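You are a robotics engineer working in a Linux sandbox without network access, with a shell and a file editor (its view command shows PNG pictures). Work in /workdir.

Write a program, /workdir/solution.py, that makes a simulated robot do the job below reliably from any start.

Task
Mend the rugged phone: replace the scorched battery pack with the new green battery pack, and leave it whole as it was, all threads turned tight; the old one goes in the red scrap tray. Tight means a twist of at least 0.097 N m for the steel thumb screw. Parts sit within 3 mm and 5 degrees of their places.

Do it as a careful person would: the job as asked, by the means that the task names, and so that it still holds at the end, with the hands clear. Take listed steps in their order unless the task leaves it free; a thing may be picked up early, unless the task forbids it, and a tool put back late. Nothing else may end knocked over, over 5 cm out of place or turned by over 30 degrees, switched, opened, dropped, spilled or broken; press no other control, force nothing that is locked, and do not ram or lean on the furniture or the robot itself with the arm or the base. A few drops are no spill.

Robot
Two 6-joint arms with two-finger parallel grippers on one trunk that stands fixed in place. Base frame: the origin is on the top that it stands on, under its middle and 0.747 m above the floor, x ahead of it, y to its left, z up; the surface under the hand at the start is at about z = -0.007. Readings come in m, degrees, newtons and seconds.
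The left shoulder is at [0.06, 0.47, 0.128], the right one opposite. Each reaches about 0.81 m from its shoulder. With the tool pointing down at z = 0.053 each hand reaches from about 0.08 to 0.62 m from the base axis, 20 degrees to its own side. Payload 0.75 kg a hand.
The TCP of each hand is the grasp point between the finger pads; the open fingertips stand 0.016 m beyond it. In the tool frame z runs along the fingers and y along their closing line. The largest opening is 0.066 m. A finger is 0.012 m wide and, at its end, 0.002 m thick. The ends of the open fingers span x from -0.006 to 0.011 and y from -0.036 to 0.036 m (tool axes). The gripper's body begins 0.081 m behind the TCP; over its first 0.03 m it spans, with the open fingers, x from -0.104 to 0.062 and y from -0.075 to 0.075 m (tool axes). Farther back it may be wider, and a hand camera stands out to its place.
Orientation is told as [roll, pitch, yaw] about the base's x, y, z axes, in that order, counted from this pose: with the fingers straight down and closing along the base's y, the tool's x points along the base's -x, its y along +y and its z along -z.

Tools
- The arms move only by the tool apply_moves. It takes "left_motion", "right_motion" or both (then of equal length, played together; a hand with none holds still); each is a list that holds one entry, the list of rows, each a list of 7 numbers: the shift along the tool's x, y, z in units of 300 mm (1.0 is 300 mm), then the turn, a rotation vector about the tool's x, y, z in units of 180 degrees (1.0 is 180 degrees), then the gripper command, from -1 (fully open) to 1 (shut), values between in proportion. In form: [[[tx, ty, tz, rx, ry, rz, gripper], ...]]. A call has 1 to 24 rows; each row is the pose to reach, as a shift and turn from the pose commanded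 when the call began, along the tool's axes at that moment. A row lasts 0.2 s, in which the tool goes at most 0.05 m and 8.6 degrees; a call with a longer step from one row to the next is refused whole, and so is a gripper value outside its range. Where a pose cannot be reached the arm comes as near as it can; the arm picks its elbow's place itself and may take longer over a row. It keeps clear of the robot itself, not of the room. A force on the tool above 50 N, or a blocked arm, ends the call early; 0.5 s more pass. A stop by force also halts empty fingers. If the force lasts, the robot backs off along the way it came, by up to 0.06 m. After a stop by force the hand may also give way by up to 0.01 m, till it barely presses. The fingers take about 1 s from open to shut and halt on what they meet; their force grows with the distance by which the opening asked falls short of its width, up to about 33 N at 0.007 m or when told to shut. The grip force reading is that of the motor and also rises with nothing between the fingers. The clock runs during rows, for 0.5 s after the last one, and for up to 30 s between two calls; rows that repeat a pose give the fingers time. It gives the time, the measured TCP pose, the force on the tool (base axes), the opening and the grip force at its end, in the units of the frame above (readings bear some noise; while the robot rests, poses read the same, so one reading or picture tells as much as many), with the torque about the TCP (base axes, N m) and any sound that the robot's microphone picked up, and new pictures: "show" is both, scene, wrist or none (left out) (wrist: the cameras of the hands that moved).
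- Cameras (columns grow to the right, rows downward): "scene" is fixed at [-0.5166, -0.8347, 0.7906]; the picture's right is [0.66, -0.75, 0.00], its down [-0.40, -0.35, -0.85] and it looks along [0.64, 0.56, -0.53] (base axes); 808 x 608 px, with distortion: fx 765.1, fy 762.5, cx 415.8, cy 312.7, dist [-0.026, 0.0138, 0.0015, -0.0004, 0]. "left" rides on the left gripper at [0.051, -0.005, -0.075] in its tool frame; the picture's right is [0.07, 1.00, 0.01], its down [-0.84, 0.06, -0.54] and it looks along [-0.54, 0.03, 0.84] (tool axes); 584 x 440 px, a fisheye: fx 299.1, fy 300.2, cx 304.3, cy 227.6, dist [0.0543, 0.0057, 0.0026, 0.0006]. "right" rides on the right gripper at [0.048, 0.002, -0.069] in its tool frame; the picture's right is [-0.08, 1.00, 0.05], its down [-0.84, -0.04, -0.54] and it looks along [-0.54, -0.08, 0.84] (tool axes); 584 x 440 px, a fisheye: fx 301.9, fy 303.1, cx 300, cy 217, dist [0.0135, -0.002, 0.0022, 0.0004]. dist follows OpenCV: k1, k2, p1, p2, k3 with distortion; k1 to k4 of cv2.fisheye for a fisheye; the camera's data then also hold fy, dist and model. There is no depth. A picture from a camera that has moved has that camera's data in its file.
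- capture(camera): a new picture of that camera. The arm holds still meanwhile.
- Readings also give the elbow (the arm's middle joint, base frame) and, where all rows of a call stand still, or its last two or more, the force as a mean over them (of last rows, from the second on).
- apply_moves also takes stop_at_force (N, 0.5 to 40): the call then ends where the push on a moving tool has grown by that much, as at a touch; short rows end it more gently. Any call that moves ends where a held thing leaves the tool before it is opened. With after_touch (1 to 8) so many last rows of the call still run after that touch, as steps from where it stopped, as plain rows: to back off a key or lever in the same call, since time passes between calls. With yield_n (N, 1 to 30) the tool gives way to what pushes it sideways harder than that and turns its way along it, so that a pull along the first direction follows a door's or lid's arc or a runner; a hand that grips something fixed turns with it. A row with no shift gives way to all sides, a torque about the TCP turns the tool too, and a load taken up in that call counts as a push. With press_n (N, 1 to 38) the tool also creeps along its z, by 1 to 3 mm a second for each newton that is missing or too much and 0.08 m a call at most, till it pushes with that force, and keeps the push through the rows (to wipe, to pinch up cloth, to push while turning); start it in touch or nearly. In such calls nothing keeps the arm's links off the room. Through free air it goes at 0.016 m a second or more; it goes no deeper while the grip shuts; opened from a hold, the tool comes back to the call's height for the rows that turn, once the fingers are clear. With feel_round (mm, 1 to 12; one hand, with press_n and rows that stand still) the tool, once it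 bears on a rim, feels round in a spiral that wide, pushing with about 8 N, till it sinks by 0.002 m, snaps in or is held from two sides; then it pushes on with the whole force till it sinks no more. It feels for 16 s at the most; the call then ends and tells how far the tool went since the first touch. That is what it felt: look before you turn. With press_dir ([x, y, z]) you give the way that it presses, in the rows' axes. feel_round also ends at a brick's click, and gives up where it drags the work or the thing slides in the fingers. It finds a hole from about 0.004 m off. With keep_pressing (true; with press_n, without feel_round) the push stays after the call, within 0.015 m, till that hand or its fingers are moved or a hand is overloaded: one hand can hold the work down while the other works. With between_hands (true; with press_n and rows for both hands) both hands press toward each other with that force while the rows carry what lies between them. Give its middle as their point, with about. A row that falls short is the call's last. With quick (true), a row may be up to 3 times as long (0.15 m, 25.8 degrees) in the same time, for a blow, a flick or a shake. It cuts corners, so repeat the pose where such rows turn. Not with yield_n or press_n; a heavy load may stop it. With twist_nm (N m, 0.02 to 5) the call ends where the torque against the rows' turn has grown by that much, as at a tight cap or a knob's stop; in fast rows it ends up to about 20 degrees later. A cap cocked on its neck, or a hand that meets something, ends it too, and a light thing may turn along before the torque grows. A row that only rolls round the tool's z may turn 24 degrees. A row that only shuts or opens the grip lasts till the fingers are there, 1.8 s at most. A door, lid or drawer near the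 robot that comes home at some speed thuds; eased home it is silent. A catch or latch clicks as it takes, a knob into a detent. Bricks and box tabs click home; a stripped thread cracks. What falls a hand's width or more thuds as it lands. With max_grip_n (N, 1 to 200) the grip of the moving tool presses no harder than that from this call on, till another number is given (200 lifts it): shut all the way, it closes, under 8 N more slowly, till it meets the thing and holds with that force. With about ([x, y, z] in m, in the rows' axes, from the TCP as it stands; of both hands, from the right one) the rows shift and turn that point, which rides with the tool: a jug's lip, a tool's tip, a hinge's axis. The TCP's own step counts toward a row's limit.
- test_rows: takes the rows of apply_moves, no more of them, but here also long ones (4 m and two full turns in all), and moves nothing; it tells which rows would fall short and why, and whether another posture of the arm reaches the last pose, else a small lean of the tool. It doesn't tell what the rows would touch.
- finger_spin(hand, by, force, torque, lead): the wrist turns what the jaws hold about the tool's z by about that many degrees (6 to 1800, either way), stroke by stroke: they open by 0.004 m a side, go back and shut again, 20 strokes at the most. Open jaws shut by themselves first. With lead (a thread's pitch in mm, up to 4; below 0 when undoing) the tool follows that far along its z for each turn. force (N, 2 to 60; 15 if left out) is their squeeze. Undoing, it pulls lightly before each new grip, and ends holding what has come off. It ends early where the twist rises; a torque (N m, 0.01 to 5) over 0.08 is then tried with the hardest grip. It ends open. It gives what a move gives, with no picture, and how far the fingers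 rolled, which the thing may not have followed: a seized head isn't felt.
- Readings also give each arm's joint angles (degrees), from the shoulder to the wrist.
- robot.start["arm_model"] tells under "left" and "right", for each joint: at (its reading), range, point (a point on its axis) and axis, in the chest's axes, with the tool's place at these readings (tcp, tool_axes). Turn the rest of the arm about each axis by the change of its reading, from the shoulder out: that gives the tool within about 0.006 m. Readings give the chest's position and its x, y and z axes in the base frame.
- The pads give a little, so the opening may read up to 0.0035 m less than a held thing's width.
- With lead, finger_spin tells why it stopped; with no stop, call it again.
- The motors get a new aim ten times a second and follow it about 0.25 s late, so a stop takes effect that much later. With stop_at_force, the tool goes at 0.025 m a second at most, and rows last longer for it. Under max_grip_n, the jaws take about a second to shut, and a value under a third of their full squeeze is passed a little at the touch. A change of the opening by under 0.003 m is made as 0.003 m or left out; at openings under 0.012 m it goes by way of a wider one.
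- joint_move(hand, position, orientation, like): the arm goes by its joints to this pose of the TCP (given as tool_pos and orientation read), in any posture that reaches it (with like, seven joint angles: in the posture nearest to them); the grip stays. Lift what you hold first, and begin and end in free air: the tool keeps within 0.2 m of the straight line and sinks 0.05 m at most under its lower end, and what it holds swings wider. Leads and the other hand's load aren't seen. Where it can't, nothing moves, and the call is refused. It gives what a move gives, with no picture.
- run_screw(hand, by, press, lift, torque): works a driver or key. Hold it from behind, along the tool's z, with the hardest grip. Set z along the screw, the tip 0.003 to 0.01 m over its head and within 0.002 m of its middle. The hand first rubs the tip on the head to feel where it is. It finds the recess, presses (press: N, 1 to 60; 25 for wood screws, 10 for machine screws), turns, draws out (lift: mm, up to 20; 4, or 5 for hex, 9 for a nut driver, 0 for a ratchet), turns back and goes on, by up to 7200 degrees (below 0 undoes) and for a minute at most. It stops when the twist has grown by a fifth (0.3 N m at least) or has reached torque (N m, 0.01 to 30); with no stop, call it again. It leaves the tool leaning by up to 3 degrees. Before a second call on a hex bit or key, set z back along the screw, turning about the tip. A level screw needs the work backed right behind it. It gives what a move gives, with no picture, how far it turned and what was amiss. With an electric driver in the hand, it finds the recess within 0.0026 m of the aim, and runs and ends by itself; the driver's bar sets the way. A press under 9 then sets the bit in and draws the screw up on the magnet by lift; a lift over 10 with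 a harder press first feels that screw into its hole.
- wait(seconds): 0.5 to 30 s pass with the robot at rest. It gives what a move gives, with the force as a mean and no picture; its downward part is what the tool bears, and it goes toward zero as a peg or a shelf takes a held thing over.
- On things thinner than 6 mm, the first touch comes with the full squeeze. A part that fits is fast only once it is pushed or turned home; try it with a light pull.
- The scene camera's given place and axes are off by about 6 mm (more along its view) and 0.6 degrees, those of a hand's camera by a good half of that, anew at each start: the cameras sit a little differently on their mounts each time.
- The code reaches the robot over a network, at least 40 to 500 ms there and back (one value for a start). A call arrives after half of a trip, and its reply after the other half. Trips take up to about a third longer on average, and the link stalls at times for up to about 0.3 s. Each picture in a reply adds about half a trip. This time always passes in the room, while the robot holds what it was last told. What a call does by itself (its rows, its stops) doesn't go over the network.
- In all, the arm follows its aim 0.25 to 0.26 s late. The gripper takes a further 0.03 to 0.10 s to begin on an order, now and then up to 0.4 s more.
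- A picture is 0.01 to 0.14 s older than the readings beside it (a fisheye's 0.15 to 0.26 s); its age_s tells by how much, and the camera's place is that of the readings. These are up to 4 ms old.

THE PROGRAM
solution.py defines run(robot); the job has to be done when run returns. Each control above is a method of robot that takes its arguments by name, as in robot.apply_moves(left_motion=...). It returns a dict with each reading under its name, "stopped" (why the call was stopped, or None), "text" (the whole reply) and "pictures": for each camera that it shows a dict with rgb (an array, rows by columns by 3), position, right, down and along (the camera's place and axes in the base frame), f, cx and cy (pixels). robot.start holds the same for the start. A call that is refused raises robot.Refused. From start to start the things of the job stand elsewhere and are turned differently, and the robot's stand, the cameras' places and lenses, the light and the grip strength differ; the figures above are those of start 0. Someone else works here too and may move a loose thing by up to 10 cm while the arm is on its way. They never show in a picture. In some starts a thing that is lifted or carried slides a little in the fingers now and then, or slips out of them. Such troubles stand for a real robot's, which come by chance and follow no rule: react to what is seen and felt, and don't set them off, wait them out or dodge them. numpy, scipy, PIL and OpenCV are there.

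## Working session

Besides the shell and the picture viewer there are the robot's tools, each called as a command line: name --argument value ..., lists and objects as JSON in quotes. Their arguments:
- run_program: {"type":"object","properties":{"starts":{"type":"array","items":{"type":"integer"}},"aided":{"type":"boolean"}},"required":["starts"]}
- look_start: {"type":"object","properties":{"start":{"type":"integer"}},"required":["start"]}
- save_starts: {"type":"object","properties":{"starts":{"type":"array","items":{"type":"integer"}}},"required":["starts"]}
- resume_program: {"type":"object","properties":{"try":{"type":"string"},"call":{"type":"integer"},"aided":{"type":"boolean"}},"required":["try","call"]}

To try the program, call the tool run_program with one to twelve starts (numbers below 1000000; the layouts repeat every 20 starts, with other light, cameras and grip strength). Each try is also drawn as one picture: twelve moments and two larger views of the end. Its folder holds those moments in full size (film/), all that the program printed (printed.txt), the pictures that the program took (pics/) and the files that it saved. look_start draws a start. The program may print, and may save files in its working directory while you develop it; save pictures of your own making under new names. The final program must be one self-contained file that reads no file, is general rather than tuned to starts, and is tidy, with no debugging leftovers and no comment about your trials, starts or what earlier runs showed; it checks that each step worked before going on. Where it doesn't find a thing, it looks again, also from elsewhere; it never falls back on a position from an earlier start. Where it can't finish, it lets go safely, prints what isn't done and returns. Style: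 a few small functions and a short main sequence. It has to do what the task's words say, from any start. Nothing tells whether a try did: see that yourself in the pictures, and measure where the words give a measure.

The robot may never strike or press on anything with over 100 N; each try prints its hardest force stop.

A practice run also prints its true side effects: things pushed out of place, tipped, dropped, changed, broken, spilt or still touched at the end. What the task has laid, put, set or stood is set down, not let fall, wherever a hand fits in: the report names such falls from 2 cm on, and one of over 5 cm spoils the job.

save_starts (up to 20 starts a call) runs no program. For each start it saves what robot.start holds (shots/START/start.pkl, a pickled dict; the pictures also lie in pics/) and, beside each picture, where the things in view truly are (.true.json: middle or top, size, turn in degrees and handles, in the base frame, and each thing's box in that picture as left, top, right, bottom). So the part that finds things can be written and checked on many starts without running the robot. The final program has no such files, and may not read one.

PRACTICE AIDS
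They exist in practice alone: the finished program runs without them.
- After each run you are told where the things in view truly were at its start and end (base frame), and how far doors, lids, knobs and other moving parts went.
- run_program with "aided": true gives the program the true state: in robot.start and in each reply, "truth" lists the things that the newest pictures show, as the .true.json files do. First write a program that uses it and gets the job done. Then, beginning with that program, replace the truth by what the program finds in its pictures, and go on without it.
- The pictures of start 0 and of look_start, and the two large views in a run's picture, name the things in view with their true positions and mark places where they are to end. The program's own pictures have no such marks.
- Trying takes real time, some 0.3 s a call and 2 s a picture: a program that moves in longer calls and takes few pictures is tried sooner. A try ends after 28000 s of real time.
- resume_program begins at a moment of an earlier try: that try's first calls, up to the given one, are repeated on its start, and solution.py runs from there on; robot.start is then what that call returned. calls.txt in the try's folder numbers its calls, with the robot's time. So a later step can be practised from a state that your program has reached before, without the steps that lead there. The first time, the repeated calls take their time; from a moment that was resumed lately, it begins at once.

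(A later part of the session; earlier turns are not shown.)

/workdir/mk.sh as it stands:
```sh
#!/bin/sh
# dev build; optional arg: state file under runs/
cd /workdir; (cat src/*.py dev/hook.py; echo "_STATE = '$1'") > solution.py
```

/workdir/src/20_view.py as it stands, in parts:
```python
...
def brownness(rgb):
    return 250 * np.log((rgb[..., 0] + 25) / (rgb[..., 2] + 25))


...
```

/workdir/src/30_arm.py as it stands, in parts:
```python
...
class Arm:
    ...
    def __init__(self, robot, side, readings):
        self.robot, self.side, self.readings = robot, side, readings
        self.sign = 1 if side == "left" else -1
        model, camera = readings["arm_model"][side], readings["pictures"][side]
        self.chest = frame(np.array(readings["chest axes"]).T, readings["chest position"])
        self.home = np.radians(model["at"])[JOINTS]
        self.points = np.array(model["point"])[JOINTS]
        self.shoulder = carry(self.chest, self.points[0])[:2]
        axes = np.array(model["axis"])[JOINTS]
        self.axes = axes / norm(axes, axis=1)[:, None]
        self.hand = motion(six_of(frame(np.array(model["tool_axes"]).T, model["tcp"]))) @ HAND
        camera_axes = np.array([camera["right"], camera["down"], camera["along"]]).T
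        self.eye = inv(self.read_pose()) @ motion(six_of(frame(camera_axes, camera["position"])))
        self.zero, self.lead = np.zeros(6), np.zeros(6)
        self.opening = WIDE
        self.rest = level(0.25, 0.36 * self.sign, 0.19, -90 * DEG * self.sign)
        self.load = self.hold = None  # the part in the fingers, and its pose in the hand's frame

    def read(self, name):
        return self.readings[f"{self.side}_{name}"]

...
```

```bash
cd /workdir && cat src/40_job.py; cat /tmp/e.py
```

```text
# ---------------------------------------------------------------- finding things

class Bench:
    """The two arms and what is known of the things on the table."""

    def __init__(self, robot):
        readings = dict(robot.start)
        self.left, self.right = self.arms = [Arm(robot, side, readings) for side in ("left", "right")]
        self.cover = Part("cover", (128, 58, 11), "yellow", warmth,
                          stripes=np.arange(-3, 4) * 9.35, bite=7, proud=11, entry=8)
        self.new = Part("new pack", (77, 49, 12), "green", greenness, 2.5, bite=5, proud=8, entry=4)
        self.old = Part("scorched pack", (76, 48, 12), "brown", brownness, 2.5, bite=5, proud=8)
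        self.tray = Part("scrap tray", (136, 95, 28), "red")
        self.troubles = (Trouble, robot.Refused)
        self.table, self.phone = -0.005, None


def nearest(bench, pose):
    return min(bench.arms, key=lambda arm: arm.distance(pose))


def go(bench, arm, goal):
    """Bring a hand to a pose, over the things on the table and with the other arm out of the way."""
    for mover, pose in [(other, other.rest) for other in bench.arms if other is not arm] + [(arm, goal)]:
        if mover is arm or not within(mover.pose(), pose, spread(30, 20)):
            mover.travel(pose, bench.table + (0.05 if mover.load else 0.075))


def look_from(bench, arm, pose):
    go(bench, arm, arm.drawn_in(pose))
    return arm.look()


def lookout(arm, x, y):
    return level(x, y * arm.sign, arm.rest[2, 3], yaw_of(arm.rest))


def search(bench, part, height, arms):
    """Look over the table from one place after another till the part shows."""
    yaw = 90 * DEG if part.pose is None else yaw_of(part.pose)
    guess = level(z=bench.table + height, yaw=yaw)
    for x, ys in ((0.25, (0.25, 0.13, 0.36, 0.03)), (0.15, (0.07, 0.2)), (0.28, (0.46,))):
        for arm in arms:
            if any(part.see(look_from(bench, arm, lookout(arm, x, y)), guess, WORK_AREA) for y in ys):
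                return
    raise Trouble(f"the {part.name} is nowhere to be seen")


def see_near(bench, part, view, guess):
    """Look for a part from close by, where its label can be read too."""
    found = part.see(view, guess)
    if found and part is bench.new:
        part.pose = label_forward(view, part.pose, part.scale)
    return found


def locate(bench, part):
    """Look at a part from right above it; follow it or search for it if it has moved."""
    for _ in range(5):
        arm, before = nearest(bench, part.pose), part.pose
        facing = min(flat(before), flat(before) @ level(yaw=np.pi),
                     key=lambda pose: abs(wrap(yaw_of(pose) - yaw_of(arm.rest) * 1.2)))
        view = look_from(bench, arm, facing @ level(-0.015, 0, 0.1))
        if not see_near(bench, part, view, before):
            search(bench, part, part.size[2], sorted(bench.arms, key=lambda other: other is not arm))
        elif norm((part.pose - before)[:2, 3]) < 0.03:
            return view
    raise Trouble(f"the {part.name} cannot be made out")


def fit_joints(bench, sights):
    """Joint errors and the cover's pose and size from (arm, joints, cover before the camera) sights."""
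    def misfit(guess):
        cover, scale, zeros = level(*guess[:4]), guess[4], dict(zip(bench.arms, guess[5:].reshape(2, 6)))
        misses = [six_of(inv(cover) @ arm.chain(joints + zeros[arm])[0] @ arm.eye
                         @ frame(seen[:3, :3], seen[:3, 3] * scale)) / spread(0.8, 0.25)
                  for arm, joints, seen in sights]
        usual = np.tile([0.8, 0.3, 0.4, 2, 1.5, 2], 2) * DEG
        return np.r_[np.ravel(misses), guess[5:] / usual, (scale - 1) / 0.05]

    cover = bench.cover
    start = np.r_[cover.pose[:3, 3], yaw_of(cover.pose), cover.scale, bench.left.zero, bench.right.zero]
    best = least_squares(misfit, start, loss="soft_l1", f_scale=2).x
    cover.pose, (bench.left.zero, bench.right.zero) = level(*best[:4]), best[5:].reshape(2, 6)
    cover.scale = bench.new.scale = bench.old.scale = best[4]
    note("cal", cover.pose, cover.scale, bench.left.zero / DEG, bench.right.zero / DEG, np.std(misfit(best)))


def calibrate(bench):
    """Look at the cover with both hands from several sides, to learn where the hands truly are."""
    cover, sights = bench.cover, []
    for arm in sorted(bench.arms, key=lambda arm: arm.distance(cover.pose)):
        count = len(sights)
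        for x, y, z, turn in ((0, 0, 0.13, 0), (0, -0.03, 0.1, 20), (0, 0.03, 0.1, -20),
                              (0, 0, 0.04, 0), (-0.05, 0, 0.045, 0)):
            middle = level(*cover.pose[:3, 3], arm.bearing(cover.pose) - 10 * DEG * arm.sign)
            view = look_from(bench, arm, middle @ level(x, y, z, turn * DEG))
            if cover.see(view, cover.pose):
                seen = inv(view.pose) @ cover.pose
                sights.append((arm, arm.joints(), frame(seen[:3, :3], seen[:3, 3] / cover.scale)))
                fit_joints(bench, sights)
        if len(sights) < count + 2:
            raise Trouble(f"the {arm.side} hand does not see the cover well enough")
    bench.phone = above(cover.pose, -cover.size[2])
    bench.table = bench.phone[2, 3] - 0.022 * cover.scale


def see_phone(bench, view):
    edges = scaled(PHONE_EDGES, bench.cover.scale)
    pose, share = fit_edges([(view, warmth(view.rgb), edges)], bench.phone, spread(5, (0.5, 0.5, 2)), 5 * MM)
    note("phone", pose, share)
    if share < 0.5:
        raise Trouble("the phone is not in its place")
    bench.phone = pose


def learn_marks(bench, arm, hover):
    """Edges of the phone and its holder, by which a hand at this pose over it can steer when loaded."""
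    for height in (0.035, 0):
        see_phone(bench, look_from(bench, arm, above(flat(bench.phone) @ hover, height)))
    arm.settle(flat(bench.phone) @ hover, MM)
    view = arm.look()
    see_phone(bench, view)
    points = (grid(-0.085, 0.11, -0.06, 0.06, 0.3 * MM) - [0, 0, 0.004]) * bench.cover.scale
    return [(tone, learn_edges(view, tone(view.rgb), bench.phone, points)) for tone in (brightness, warmth)]


def ways(bench, part, pose, reach=REACH):
    """The (arm, turn) pairs with which a hand has room to hold the part at this pose, best first."""
    def roomy(arm, hand):
        body = carry(hand, [(0.105, 0, 0), (-0.08, 0, 0), (0, 0.08, 0), (0, -0.08, 0)])
        at_leaflet = hand[0, 0] > 0.8 and hand[0, 3] > bench.phone[0, 3] - 0.01
        at_pole = norm(body[:, :2], axis=1).min() < 0.045
        return arm.distance(hand) < reach and abs(arm.swivel(hand)) < 160 * DEG and not (at_leaflet or at_pole)

    pairs = [(arm, turn) for arm in bench.arms for turn in (0, np.pi) if roomy(arm, part.grasp(pose, turn))]
    return sorted(pairs, key=lambda way: (way[0].distance(pose), abs(way[0].swivel(part.grasp(pose, way[1])))))


def free_place(bench, arm, part, wish, yaws, suits):
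    """A pose for the part on bare table, as near to the wished point as suits."""
    step = 4 * MM
    points = grid(0, 0.44, wish[1] - 0.3, wish[1] + 0.3, step) + [0, 0, bench.table]
    bare = np.any([bare_table(look_from(bench, arm, lookout(arm, 0.2, y)), points) for y in (0.26, 0.14, 0.02)], 0)
    bare &= points[..., 0] < bench.phone[0, 3] + 0.05
    half = np.array([part.size[0] / 2 + 0.012, WIDE / 2 + 0.018])
    footprints = [np.float32(np.all(patch(norm(half), step, yaw) < half, -1)) for yaw in yaws]
    clutter = np.array([1 - cv2.filter2D(np.float32(bare), -1, footprint / footprint.sum(),
                                         borderType=cv2.BORDER_CONSTANT) for footprint in footprints])
    cost = 10 * clutter + norm(points[..., :2] - wish, axis=-1)
    keep(bare)
    for index in sorted(zip(*np.nonzero(clutter < 0.04)), key=lambda index: cost[index]):
        place = level(*points[index[1:]] + [0, 0, part.size[2]], yaws[index[0]])
        if suits(place):
            note("place", part.name, place, clutter[index])
            return place
    raise Trouble(f"there is no free place for the {part.name}")


# ---------------------------------------------------------------- handling parts

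def pick(bench, arm, part, turn):
    """Take a part across its width, looking at it all the way down, and lift it clear."""
    def grasp():
        before = part.pose
        if not (see_near(bench, part, arm.look(), before) and within(part.pose, before, spread(15, 12))):
            raise Trouble(f"the {part.name} has moved")
        return part.grasp(part.pose if tilt_of(part.pose) > 4 * DEG else flat(part.pose), turn)

    go(bench, arm, above(part.grasp(flat(part.pose), turn), 0.04))
    arm.jaws(part.size[1] + 0.013)
    arm.glide(grasp() @ level(z=part.bite + 6 * MM), pace=0.008)
    for _ in range(4):
        goal = grasp()
        if within(arm.pose(), goal, spread((1.5, 0.8, 20), (3, 3, 1.5))):
            break
        arm.settle(goal @ level(z=part.bite + 4 * MM))
    arm.lower(goal)
    goal = grasp()
    note("grasp", inv(goal) @ arm.pose())
    if not within(arm.pose(), goal, spread((5, 4, 2.5), 6)):
        raise Trouble(f"the fingers did not get round the {part.name}")
    if abs(arm.jaws(0) + 2 * MM - part.size[1]) > 4 * MM:
        raise Trouble(f"the fingers did not get hold of the {part.name}")
    arm.load, arm.hold, arm.source = part, inv(part.grasp(np.eye(4), turn)), flat(part.pose)
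    arm.glide(above(arm.pose(), 0.016), pace=3 * MM)
    truth("picked")


def check_hold(arm):
    """Look how the part lies in the fingers now. Gives the view, with the part masked."""
    view, hand, part = arm.look(), arm.pose(), arm.load
    if arm.read("finger_gap") < part.size[1] - 8 * MM:
        raise Trouble(f"the {part.name} slipped out")
    if part.see(view, hand @ arm.hold) and norm((part.pose - hand)[:3, 3]) < 0.04:
        arm.hold = inv(hand) @ part.pose
    note("hold", arm.hold)
    view.hide(part.corners(hand @ arm.hold))
    return view


def release(arm):
    part = arm.load
    part.pose, arm.load = arm.pose() @ arm.hold, None
    arm.jaws(part.size[1] + 7 * MM)
    arm.glide(above(arm.pose(), 0.035), pace=5 * MM)
    arm.jaws(WIDE)
    truth("released")


def set_down(bench, arm, place):
    go(bench, arm, above(place, 0.036) @ inv(arm.hold))
    check_hold(arm)
    goal = place @ inv(arm.hold)
    arm.glide(above(goal, 0.015), pace=6 * MM)
    if arm.lower(goal, 3 * MM) > 7 * MM:
        raise Trouble(f"something lies under the {arm.load.name}")
    release(arm)


def insert(bench, arm, marks):
    """Line the held part up over its seat in the phone and lower it; lift it again if it catches."""
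    part = arm.load
    hover = part.entry + 4 * MM

    def aim():
        view = check_hold(arm)
        sets = [(view, tone(view.rgb), edges) for tone, edges in marks]
        phone, share = fit_edges(sets, bench.phone, spread(3, (0.5, 0.5, 1)), 3 * MM)
        if share > 0.4:
            bench.phone = phone
        note("aim", inv(part.seat(bench.phone)) @ arm.pose() @ arm.hold, share)
        return part.seat(bench.phone) @ inv(arm.hold)

    go(bench, arm, above(part.seat(bench.phone), hover + 6 * MM) @ inv(arm.hold))
    for _ in range(6):
        for _ in range(8):
            goal = aim()
            if within(arm.pose(), above(goal, hover), spread((0.6, 0.6, 2), (1.5, 1.5, 0.8))):
                break
            arm.settle(above(goal, hover), tries=3)
        arm.lower(goal, MM)
        goal = aim()
        truth("lowered")
        if within(arm.pose(), goal, spread((2, 2, 1.6), 3)):
            return release(arm)
        arm.glide(above(arm.pose(), hover + MM + (goal - arm.pose())[2, 3]), pace=3 * MM)
    raise Trouble(f"the {part.name} does not go into its seat")


def bring_near(bench, part, wanted):
    """One of the wanted ways to take the part; if need be it is first laid where there is one."""
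    def fitting(pose, *reach):
        return [way for way in wanted if way in ways(bench, part, pose, *reach)]

    in_the_way = part is not bench.old and within(flat(part.pose), bench.phone, spread((110, 60, 60), 360))
    if in_the_way or not fitting(part.pose):
        if not ways(bench, part, part.pose, REACH + 0.01):
            raise Trouble(f"no hand reaches the {part.name}")
        arm, turn = ways(bench, part, part.pose, REACH + 0.01)[0]
        place = free_place(bench, arm, part, (0.19, 0), np.arange(12) * 30 * DEG, lambda pose: (
            (arm, turn) in ways(bench, part, pose, REACH - 0.02)
            and all(fitting(pose @ level(yaw=slant * DEG), REACH - 0.02) for slant in (-12, 12))))
        pick(bench, arm, part, turn)
        set_down(bench, arm, place)
        locate(bench, part)
    if not fitting(part.pose):
        raise Trouble(f"the {part.name} does not lie within reach")
    return fitting(part.pose)[0]


def is_seated(bench, part):
    view = locate(bench, part)
    if not within(part.pose, part.seat(bench.phone), spread(12, 12)):
        return False
    view.hide(part.corners(part.pose))
    see_phone(bench, view)
    note("seated?", inv(part.seat(bench.phone)) @ part.pose)
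    return within(part.pose, part.seat(bench.phone), spread((2.5, 2.5, 1.8), 3))


def let_go(bench):
    """Put back what a hand still holds, open the fingers and raise both hands."""
    for arm in bench.arms:
        if arm.load and arm.jaws(0) > arm.load.size[1] - 8 * MM:
            try:
                set_down(bench, arm, arm.source)
            except bench.troubles:
                arm.lower(above(arm.pose(), bench.table - arm.pose()[2, 3]))
                release(arm)
        if arm.load:
            fallen = flat(arm.pose() @ arm.hold)
            arm.load.pose, arm.load = above(fallen, bench.table + 0.02 - fallen[2, 3]), None
        if arm.opening == 0:
            arm.jaws(arm.read("finger_gap") + 0.012)
        if arm.pose()[2, 3] < bench.table + 0.07:
            arm.glide(above(arm.pose(), bench.table + 0.075 - arm.pose()[2, 3]), pace=6 * MM)
        arm.jaws(WIDE)


# ---------------------------------------------------------------- screws

SWEEP = 160 * DEG
TWIST = 0.11


def reach_screw(bench, end):
    """Put the nearer hand's open fingers round a screw. Gives the arm and that pose."""
    cover = bench.cover
    arm = nearest(bench, cover.pose @ level(end * SCREW_X))
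    offset = level(end * SCREW_X * cover.scale, 0, 4 * MM, np.pi * (arm is bench.left))
    for height in (0.045, 0.018):
        if not cover.see(look_from(bench, arm, above(flat(cover.pose) @ offset, height)), cover.pose):
            raise Trouble("the cover cannot be made out")
    head = flat(cover.pose @ offset)
    arm.jaws(0.03)
    arm.settle(above(head, 0.015), MM)
    if arm.lower(head) > 4 * MM:
        raise Trouble("the fingers did not get round the screw")
    return arm, head


def leave_screw(arm):
    arm.glide(above(arm.pose(), 0.04), pace=8 * MM)
    arm.jaws(WIDE)
    truth("left screw")


def grip_screw(arm, head, swivel):
    arm.roll(swivel - arm.swivel(arm.pose()))
    arm.settle(level(*head[:3, 3], arm.bearing(head) + swivel), MM, 5)
    if not 0.011 < arm.jaws(0) < 0.021:
        raise Trouble("the fingers did not get hold of the screw")


def stroke(arm, head, sense):
    """One turn of the wrist: sense 1 undoes, -1 does up. Gives the angle up to a stop by twist."""
    start = -SWEEP * (sense + arm.sign) / 2
    grip_screw(arm, head, start)
    stopped = arm.roll(sense * SWEEP, **({"twist_nm": TWIST} if sense < 0 else {}))
    turned = abs(arm.swivel(arm.pose()) - start) if stopped else np.inf
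    if stopped:
        arm.roll(max(-15 * DEG, turned - SWEEP - 10 * DEG), pace=5 * DEG)
    note("stroke", sense, turned / DEG, inv(head) @ arm.pose(), arm.read("torque")[2], arm.read("finger_gap"))
    arm.jaws(0.03)
    return turned


def is_free(bench, arm, head):
    """Pull lightly: a screw that is out of its thread rises from the cover."""
    def height():
        cover, share = bench.cover.measure(arm.look(), bench.cover.pose, spread(4, 1))
        note("pull", inv(cover) @ arm.pose(), share, arm.pose()[2, 3] * 1000)
        return (inv(cover) @ arm.pose())[2, 3]

    grip_screw(arm, head, arm.swivel(head))
    start, before = arm.pose(), height()
    arm.glide(above(start, 4.5 * MM), pace=1.5 * MM, touching=True)
    rise = height() - before
    truth("pulled")
    arm.glide(start, pace=1.5 * MM, touching=True)
    arm.jaws(0.03)
    return rise > 1.8 * MM


def turn_screw(bench, end, sense, rounds):
    """Turn a screw in rounds of strokes, till it is out of its thread (sense 1) or has caught it (-1)."""
    arm, head = reach_screw(bench, end)
    for strokes in rounds:
        for _ in range(strokes):
            stroke(arm, head, sense)
        if is_free(bench, arm, head) == (sense > 0):
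            return leave_screw(arm)
    raise Trouble("a screw does not come out" if sense > 0 else "a screw does not catch its thread")


def tighten_screw(bench, end):
    """Run a screw down till, in a fresh grip too, the twist stops the wrist at once."""
    arm, head = reach_screw(bench, end)
    for _ in range(22):
        if stroke(arm, head, -1) < np.inf and stroke(arm, head, -1) < 60 * DEG:
            return leave_screw(arm)
    raise Trouble("a screw does not get tight")


# ---------------------------------------------------------------- the job

def find_things(bench):
    for arm in bench.arms:
        for y in (0.36, 0.28, 0.2):
            go(bench, arm, lookout(arm, 0.21, y))
            if arm.find_own_fingers():
                break
    search(bench, bench.cover, 0.033, [bench.right, bench.left])
    calibrate(bench)
    search(bench, bench.new, bench.new.size[2], [bench.left, bench.right])
    search(bench, bench.tray, bench.tray.size[2], [bench.right, bench.left])


def undo_screws(bench):
    for end in (-1, 1):
        turn_screw(bench, end, 1, (15, 2, 3, 5, 8))


def take_cover_off(bench):
    cover = bench.cover
    locate(bench, cover)
    if cover.pose[2, 3] > bench.table + cover.size[2] + 8 * MM:
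        arm, turn = ways(bench, cover, cover.pose, REACH + 0.01)[0]
        wish = bench.phone[:2, 3] + [-0.14, 0.12 * arm.sign]
        place = free_place(bench, arm, cover, wish, [yaw_of(bench.phone)],
                           lambda pose: (arm, turn) in ways(bench, cover, pose, REACH - 0.03))
        pick(bench, arm, cover, turn)
        set_down(bench, arm, place)


def is_scrapped(bench):
    locate(bench, bench.tray)
    locate(bench, bench.old)
    note("scrapped?", inv(bench.tray.pose) @ bench.old.pose)
    return within(flat(bench.old.pose), bench.tray.pose, spread((40, 22, 40), 360))


def scrap_old_pack(bench):
    old, tray = bench.old, bench.tray
    if old.pose is None:
        old.pose = old.seat(bench.phone)
    if is_scrapped(bench):
        return
    arm, turn = bring_near(bench, old, [(nearest(bench, tray.pose), turn) for turn in (0, np.pi)])
    pick(bench, arm, old, turn)
    for _ in range(3):
        before = tray.pose
        go(bench, arm, before @ level(-0.02, 0, 0.025))
        if not tray.see(check_hold(arm), before):
            raise Trouble("the scrap tray has moved")
        if within(tray.pose, before, spread(15, 15)):
            break
    set_down(bench, arm, tray.pose @ level(z=4 * MM + old.size[2] - tray.size[2], yaw=turn))
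    if not is_scrapped(bench):
        raise Trouble("the scorched pack is not in the tray")


def fit(bench, part):
    if is_seated(bench, part):
        return
    arm, turn = bring_near(bench, part, ways(bench, part, part.seat(bench.phone)))
    marks = learn_marks(bench, arm, part.grasp(part.seat(level(z=part.entry + 4 * MM)), turn))
    pick(bench, arm, part, turn)
    insert(bench, arm, marks)
    if not is_seated(bench, part):
        raise Trouble(f"the {part.name} does not sit right")


def do_up_screws(bench):
    for end in (-1, 1):
        turn_screw(bench, end, -1, (4, 3, 3, 3))
    for end in (1, -1):
        tighten_screw(bench, end)
    if not is_seated(bench, bench.cover):
        raise Trouble("the cover does not sit right")


STEPS = {"find the things": find_things,
         "undo the screws": undo_screws,
         "take the cover off": take_cover_off,
         "put the scorched pack in the tray": scrap_old_pack,
         "fit the new pack": lambda bench: fit(bench, bench.new),
         "put the cover on": lambda bench: fit(bench, bench.cover),
         "tighten the screws": do_up_screws}


def attempt(bench, step, tries=5):
    """Do a step; after trouble let go and begin it anew."""
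    for _ in range(tries):
        try:
            step(bench)
            return True
        except bench.troubles as trouble:
            print("Trouble:", trouble)
            note("TROUBLE", trouble)
            truth("trouble")
            let_go(bench)
    return False


def run(robot):
    bench, undone = Bench(robot), list(STEPS)
    bench, undone = resume(robot, bench, undone)
    while undone and attempt(bench, STEPS[undone[0]]):
        undone.pop(0)
        checkpoint(bench, undone)
    go(bench, bench.left, bench.left.rest)
    print("Not done: " + ", ".join(undone) if undone else "The phone is mended.")
exec(open('/workdir/dev/lib.py').read())
V={}
for k,(l,p,c) in pickle.load(open('/tmp/views.pkl','rb')).items(): V[k]=View(l,p); V[k].clear=c
S=pickle.load(open('/workdir/runs/009_start0/state71.pkl','rb'))[0]; b=Bench(_Rb); b.cover.scale=b.old.scale=b.new.scale=S['scale']; C=S['cover']; note(C)
import time; t=time.time()
for k in (('9',69),('9',71),('10',5)): b.old.see(V[k],above(C,-.003))
print(time.time()-t)
b.old.see(V['10',13],above(C,.045)); b.old.see(V['10',15],level(.285,-.415,.08,1.57)); b.old.see(V['10',33],level(.285,-.415,.009,1.57)); b.tray.see(V['10',33],level(.285,-.415,.021,1.57))
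for k in (('10',35),('10',37),('11',22)): b.old.see(V[k],above(C,-.003))
for k in (('10',35),('10',41),('10',43),('11',3)): see_near(b,b.new,V[k],level(.29,.02,.005,1))
for k in (('11',17),('11',22)): see_near(b,b.new,V[k],C)
b.cover.see(V['11',26],level(.2,-.2,.004,1.57)); b.cover.see(V['11',44],above(C,.015)); b.cover.see(V['10',35],level(0,0,.004,1.57),WORK_AREA);b.cover.see(V['10',33],level(0,0,.004,1.57),WORK_AREA)
sheet([(k,colour_map(V[k].rgb,'brown')*255) for k in (('9',69),('10',5),('10',33),('10',35))]+[(k,brownness(V[k].rgb)+50) for k in (('9',69),('10',5),('10',33),('10',35))],4)
```

```bash
cd /workdir && python - <<'E'
import re
p='src/20_view.py'; s=open(p).read()
s=s.replace("""    return 250 * np.log((rgb[..., 0] + 25) / (rgb[..., 2] + 25))""","""    red, green, blue = np.moveaxis(np.log(rgb + 25), -1, 0)
    return 250 * np.minimum(red - blue, 3 * (green - blue))""")
open(p,'w').write(s)
E
python /tmp/e.py
```

```text
<333.7 -181.3 24.8|0.0 0.0 82.5>
see scorched pack <332.8 -182.5 25.9|-0.3 1.7 82.6> score 0.6346 share 1
see scorched pack <332.5 -181.8 24.1|0.1 0.8 82.9> score 0.5991 share 1
see scorched pack <332.0 -181.2 24.5|-0.1 0.9 82.8> score 0.6125 share 0.9911
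0.41625046730041504
see scorched pack <333.4 -182.4 72.7|0.3 0.6 83.0> score 0.6941 share 0.9667
see scorched pack <284.1 -417.1 87.1|0.7 5.9 90.4> score 0.7046 share 0.7045
see scorched pack <281.2 -419.4 12.6|-0.2 1.4 89.5> score 0.7362 share 0.9375
see scrap tray <287.0 -417.5 21.0|0.0 0.0 90.0> score 0.5927 share 1
see scorched pack <427.2 -140.3 21.8|0.0 0.0 58.5> score 0.2415 share 1
see scorched pack <424.2 -159.8 21.8|0.0 0.0 150.5> score 0.2052 share 1
see scorched pack <266.7 -129.8 21.8|0.0 0.0 98.5> score 0.2152 share 1
see new pack <310.4 0.9 2.9|0.2 0.1 134.6> score 0.7779 share 1
ink 8.533 -0.6132
see new pack <305.4 -2.9 4.4|-0.1 0.1 134.5> score 0.8326 share 1
ink 8.772 0.4642
see new pack <276.5 55.5 5.8|-0.1 -0.9 126.6> score 0.7841 share 1
ink 9.628 -1.27
see new pack <262.6 78.2 7.1|-0.3 -0.0 117.8> score 0.8206 share 1
ink 8.412 3.938
see new pack <334.4 -181.6 33.6|-0.0 1.3 82.4> score 0.5745 share 0.956
ink 7.308 2.926
see new pack <333.0 -181.4 22.8|-0.1 -0.2 82.4> score 0.8146 share 0.9912
ink 8.825 2.583
see cover <206.6 -181.7 4.5|0.0 -0.3 82.7> score 0.739 share 0.9862
see cover <333.7 -182.7 40.0|0.3 -0.2 82.5> score 0.6476 share 0.9709
see cover <205.1 -179.2 3.3|-0.8 -0.1 82.5> score 0.6179 share 0.9882
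see cover <211.1 -177.4 1.2|0.0 -0.2 82.2> score 0.5237 share 0.9383
```

View /workdir/pics/m.png

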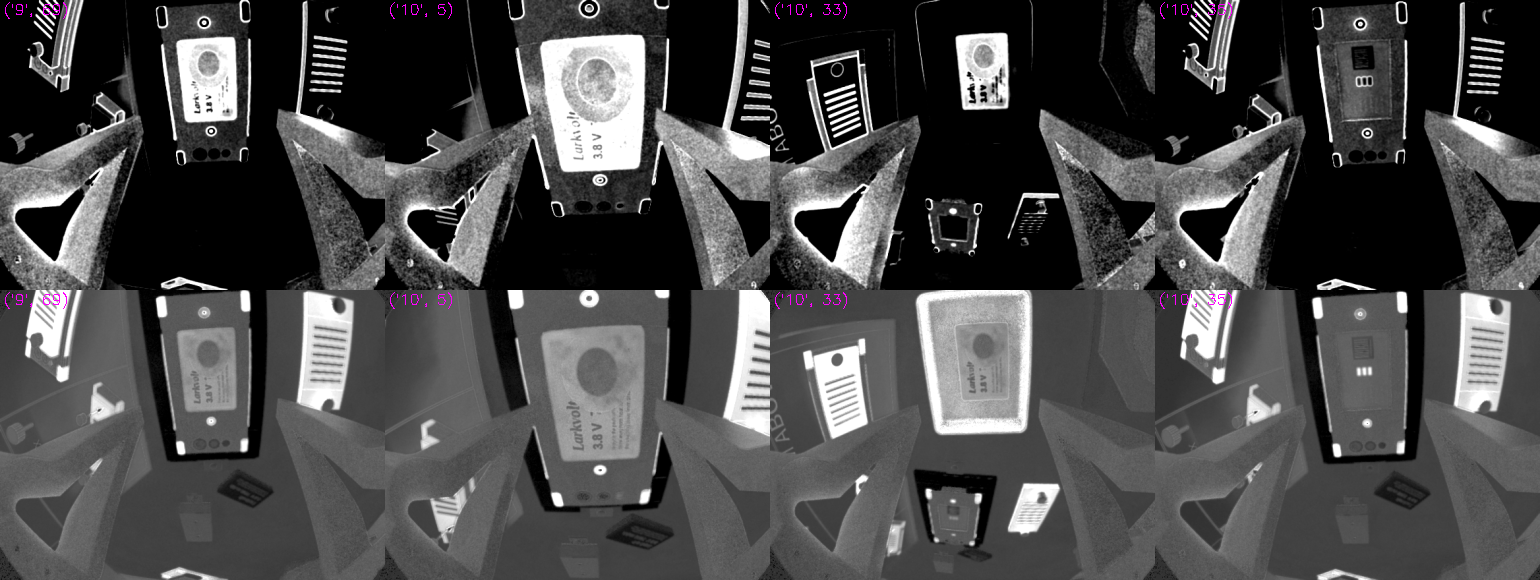

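```bash
cd /workdir && python - <<'E'
p='src/20_view.py'; s=open(p).read()
s=s.replace("np.minimum(red - blue, 3 * (green - blue))","np.minimum(red - blue, 0.8 - 1.5 * (red - green))")
open(p,'w').write(s)
p='src/40_job.py'; s=open(p).read()
s=s.replace('"scorched pack", (76, 48, 12)','"scorched pack", (77.5, 49.3, 12)')
open(p,'w').write(s)
p='src/30_arm.py'; s=open(p).read()
s=s.replace("""        self.load = self.hold = None  # the part in the fingers, and its pose in the hand's frame
""","""        self.load = self.hold = None  # the part in the fingers, and its pose in the hand's frame
        self.source = None  # where that part was taken from
""")
open(p,'w').write(s)
E
python /tmp/e.py | head -8; ./mk.sh
```

```text
<333.7 -181.3 24.8|0.0 0.0 82.5>
see scorched pack <332.9 -181.8 21.8|-0.0 0.4 82.6> score 0.6531 share 1
see scorched pack <332.8 -180.4 21.3|0.4 0.1 82.9> score 0.6145 share 0.9741
see scorched pack <332.1 -180.4 22.2|-0.1 0.1 82.7> score 0.6237 share 0.9828
0.40191078186035156
see scorched pack <333.6 -181.6 70.7|0.5 0.1 83.0> score 0.6977 share 0.9457
see scorched pack <282.8 -413.9 78.5|0.3 -1.1 90.0> score 0.6996 share 1
see scorched pack <281.1 -417.8 3.9|-0.3 0.4 89.6> score 0.716 share 0.9914
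```

run_program --starts '[0,1,2]' --aided true

```text
start 0: the program ran to its end; ended at 670 s after 504 calls; force stops 0; side effects: mend phone was pushed out of place; picture: runs/016_start0/film.png
truly, at the start (base frame, m): new green battery pack middle [0.296, 0.003, -0.001], turned -43.0 degrees; yellow battery cover middle [0.327, -0.174, 0.02], turned -95.0 degrees; steel thumb screw middle [0.331, -0.122, 0.023], turned 157.0 degrees; steel thumb screw middle [0.322, -0.225, 0.024], turned -164.0 degrees; red scrap tray top [0.287, -0.411, -0.003], turned -88.0 degrees; red scrap tray middle [0.287, -0.411, 0.007], turned -88.0 degrees; rugged phone middle [0.328, -0.162, 0.008], turned -95.0 degrees; leaflet middle [0.485, -0.27, 0.123], turned -98.0 degrees
truly, at the end (base frame, m): yellow battery cover middle [0.196, -0.263, 0.012], turned -96.0 degrees; steel thumb screw middle [0.201, -0.211, 0.019], turned 18.0 degrees; steel thumb screw middle [0.19, -0.314, 0.019], turned 70.0 degrees; scorched battery pack middle [0.286, -0.412, 0.003], turned -87.0 degrees; red scrap tray top [0.287, -0.411, -0.003], turned -88.0 degrees; red scrap tray middle [0.287, -0.411, 0.007], turned -88.0 degrees; rugged phone middle [0.196, -0.251, 0.0], turned -96.0 degrees; screenless blue phone middle [0.412, 0.459, 0.014], turned -137.0 degrees; leaflet middle [0.485, -0.27, 0.123], turned -98.0 degrees; ribbed parts rest middle [0.446, 0.423, 0.001], turned -137.0 degrees; new white screen middle [0.476, 0.39, 0.011], turned -137.0 degrees; red press pad middle [0.292, 0.616, -0.002], turned -87.0 degrees
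Trouble: stopped in row 2 (right hand): the arm was blocked; the commanded pose is now the measured one
Trouble: the phone is not in its place
Trouble: the phone is not in its place
Trouble: the phone is not in its place
Trouble: the phone is not in its place
Not done: put the cover on, tighten the screws

start 1: the program ran to its end; ended at 1377 s after 936 calls; force stops 0; side effects: none; picture: runs/016_start1/film.png
truly, at the start (base frame, m): new green battery pack middle [0.211, 0.09, 0.003], turned -54.0 degrees; yellow battery cover middle [0.286, -0.124, 0.025], turned -91.0 degrees; steel thumb screw middle [0.287, -0.069, 0.028], turned -91.0 degrees; steel thumb screw middle [0.285, -0.178, 0.028], turned -140.0 degrees; red scrap tray top [0.253, -0.356, 0.0], turned -93.0 degrees; new white screen middle [0.391, 0.487, 0.015], turned -106.0 degrees; screenless blue phone middle [0.305, 0.512, 0.018], turned -106.0 degrees; ribbed parts rest middle [0.35, 0.499, 0.005], turned -106.0 degrees; red scrap tray middle [0.253, -0.356, 0.01], turned -93.0 degrees; leaflet middle [0.556, 0.734, 0.12], turned -91.0 degrees; red press pad middle [0.174, 0.656, 0.002], turned -63.0 degrees; rugged phone middle [0.286, -0.111, 0.012], turned -91.0 degrees
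truly, at the end (base frame, m): yellow battery cover middle [0.285, -0.124, 0.025], turned -91.0 degrees; steel thumb screw middle [0.288, -0.069, 0.028], turned -82.0 degrees; steel thumb screw middle [0.285, -0.178, 0.028], turned 109.0 degrees; scorched battery pack middle [0.258, -0.353, 0.006], turned -94.0 degrees; red scrap tray top [0.253, -0.356, 0.0], turned -93.0 degrees; red scrap tray middle [0.253, -0.356, 0.01], turned -93.0 degrees; screenless blue phone middle [0.305, 0.512, 0.018], turned -106.0 degrees; ribbed parts rest middle [0.35, 0.499, 0.005], turned -106.0 degrees; new white screen middle [0.391, 0.487, 0.015], turned -106.0 degrees; rugged phone middle [0.286, -0.111, 0.012], turned -91.0 degrees; red press pad middle [0.174, 0.656, 0.002], turned -63.0 degrees; leaflet middle [0.514, -0.038, 0.12], turned -91.0 degrees
Trouble: the fingers did not get round the screw
Trouble: stopped in row 12 (right hand): the held thing left the tool; the commanded pose is now the measured one
Trouble: the fingers did not get round the screw
The phone is mended.

start 2: the program ran to its end; ended at 1348 s after 901 calls; force stops 0; side effects: none; picture: runs/016_start2/film.png
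truly, at the start (base frame, m): new green battery pack middle [0.228, 0.104, 0.006], turned 67.0 degrees; yellow battery cover middle [0.367, -0.034, 0.028], turned -94.0 degrees; steel thumb screw middle [0.371, 0.022, 0.032], turned 110.0 degrees; steel thumb screw middle [0.363, -0.089, 0.031], turned -94.0 degrees; red scrap tray top [0.344, -0.254, 0.003], turned -107.0 degrees; rugged phone middle [0.368, -0.021, 0.015], turned -94.0 degrees; red scrap tray middle [0.344, -0.254, 0.014], turned -107.0 degrees; leaflet middle [0.593, -0.113, 0.138], turned -92.0 degrees; screenless blue phone middle [0.356, 0.498, 0.021], turned -83.0 degrees
truly, at the end (base frame, m): new green battery pack middle [0.367, -0.035, 0.025], turned -94.0 degrees; yellow battery cover middle [0.226, -0.153, 0.005], turned -94.0 degrees; steel thumb screw middle [0.23, -0.099, 0.013], turned -17.0 degrees; steel thumb screw middle [0.222, -0.21, 0.013], turned 11.0 degrees; scorched battery pack middle [0.346, -0.254, 0.01], turned -105.0 degrees; red scrap tray top [0.344, -0.254, 0.003], turned -107.0 degrees; red scrap tray middle [0.344, -0.254, 0.014], turned -107.0 degrees; screenless blue phone middle [0.356, 0.498, 0.021], turned -83.0 degrees; ribbed parts rest middle [0.407, 0.504, 0.008], turned -83.0 degrees; new white screen middle [0.452, 0.51, 0.019], turned -83.0 degrees; rugged phone middle [0.367, -0.022, 0.015], turned -94.0 degrees; leaflet middle [0.593, -0.113, 0.138], turned -92.0 degrees
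Trouble: the fingers did not get round the screw
Trouble: stopped in row 7 (right hand): the held thing left the tool; the commanded pose is now the measured one
Trouble: the new pack does not sit right
Trouble: stopped in row 3 (right hand): the held thing left the tool; the commanded pose is now the measured one
Trouble: the new pack does not sit right
Trouble: the new pack does not sit right
Not done: fit the new pack, put the cover on, tighten the screws
```

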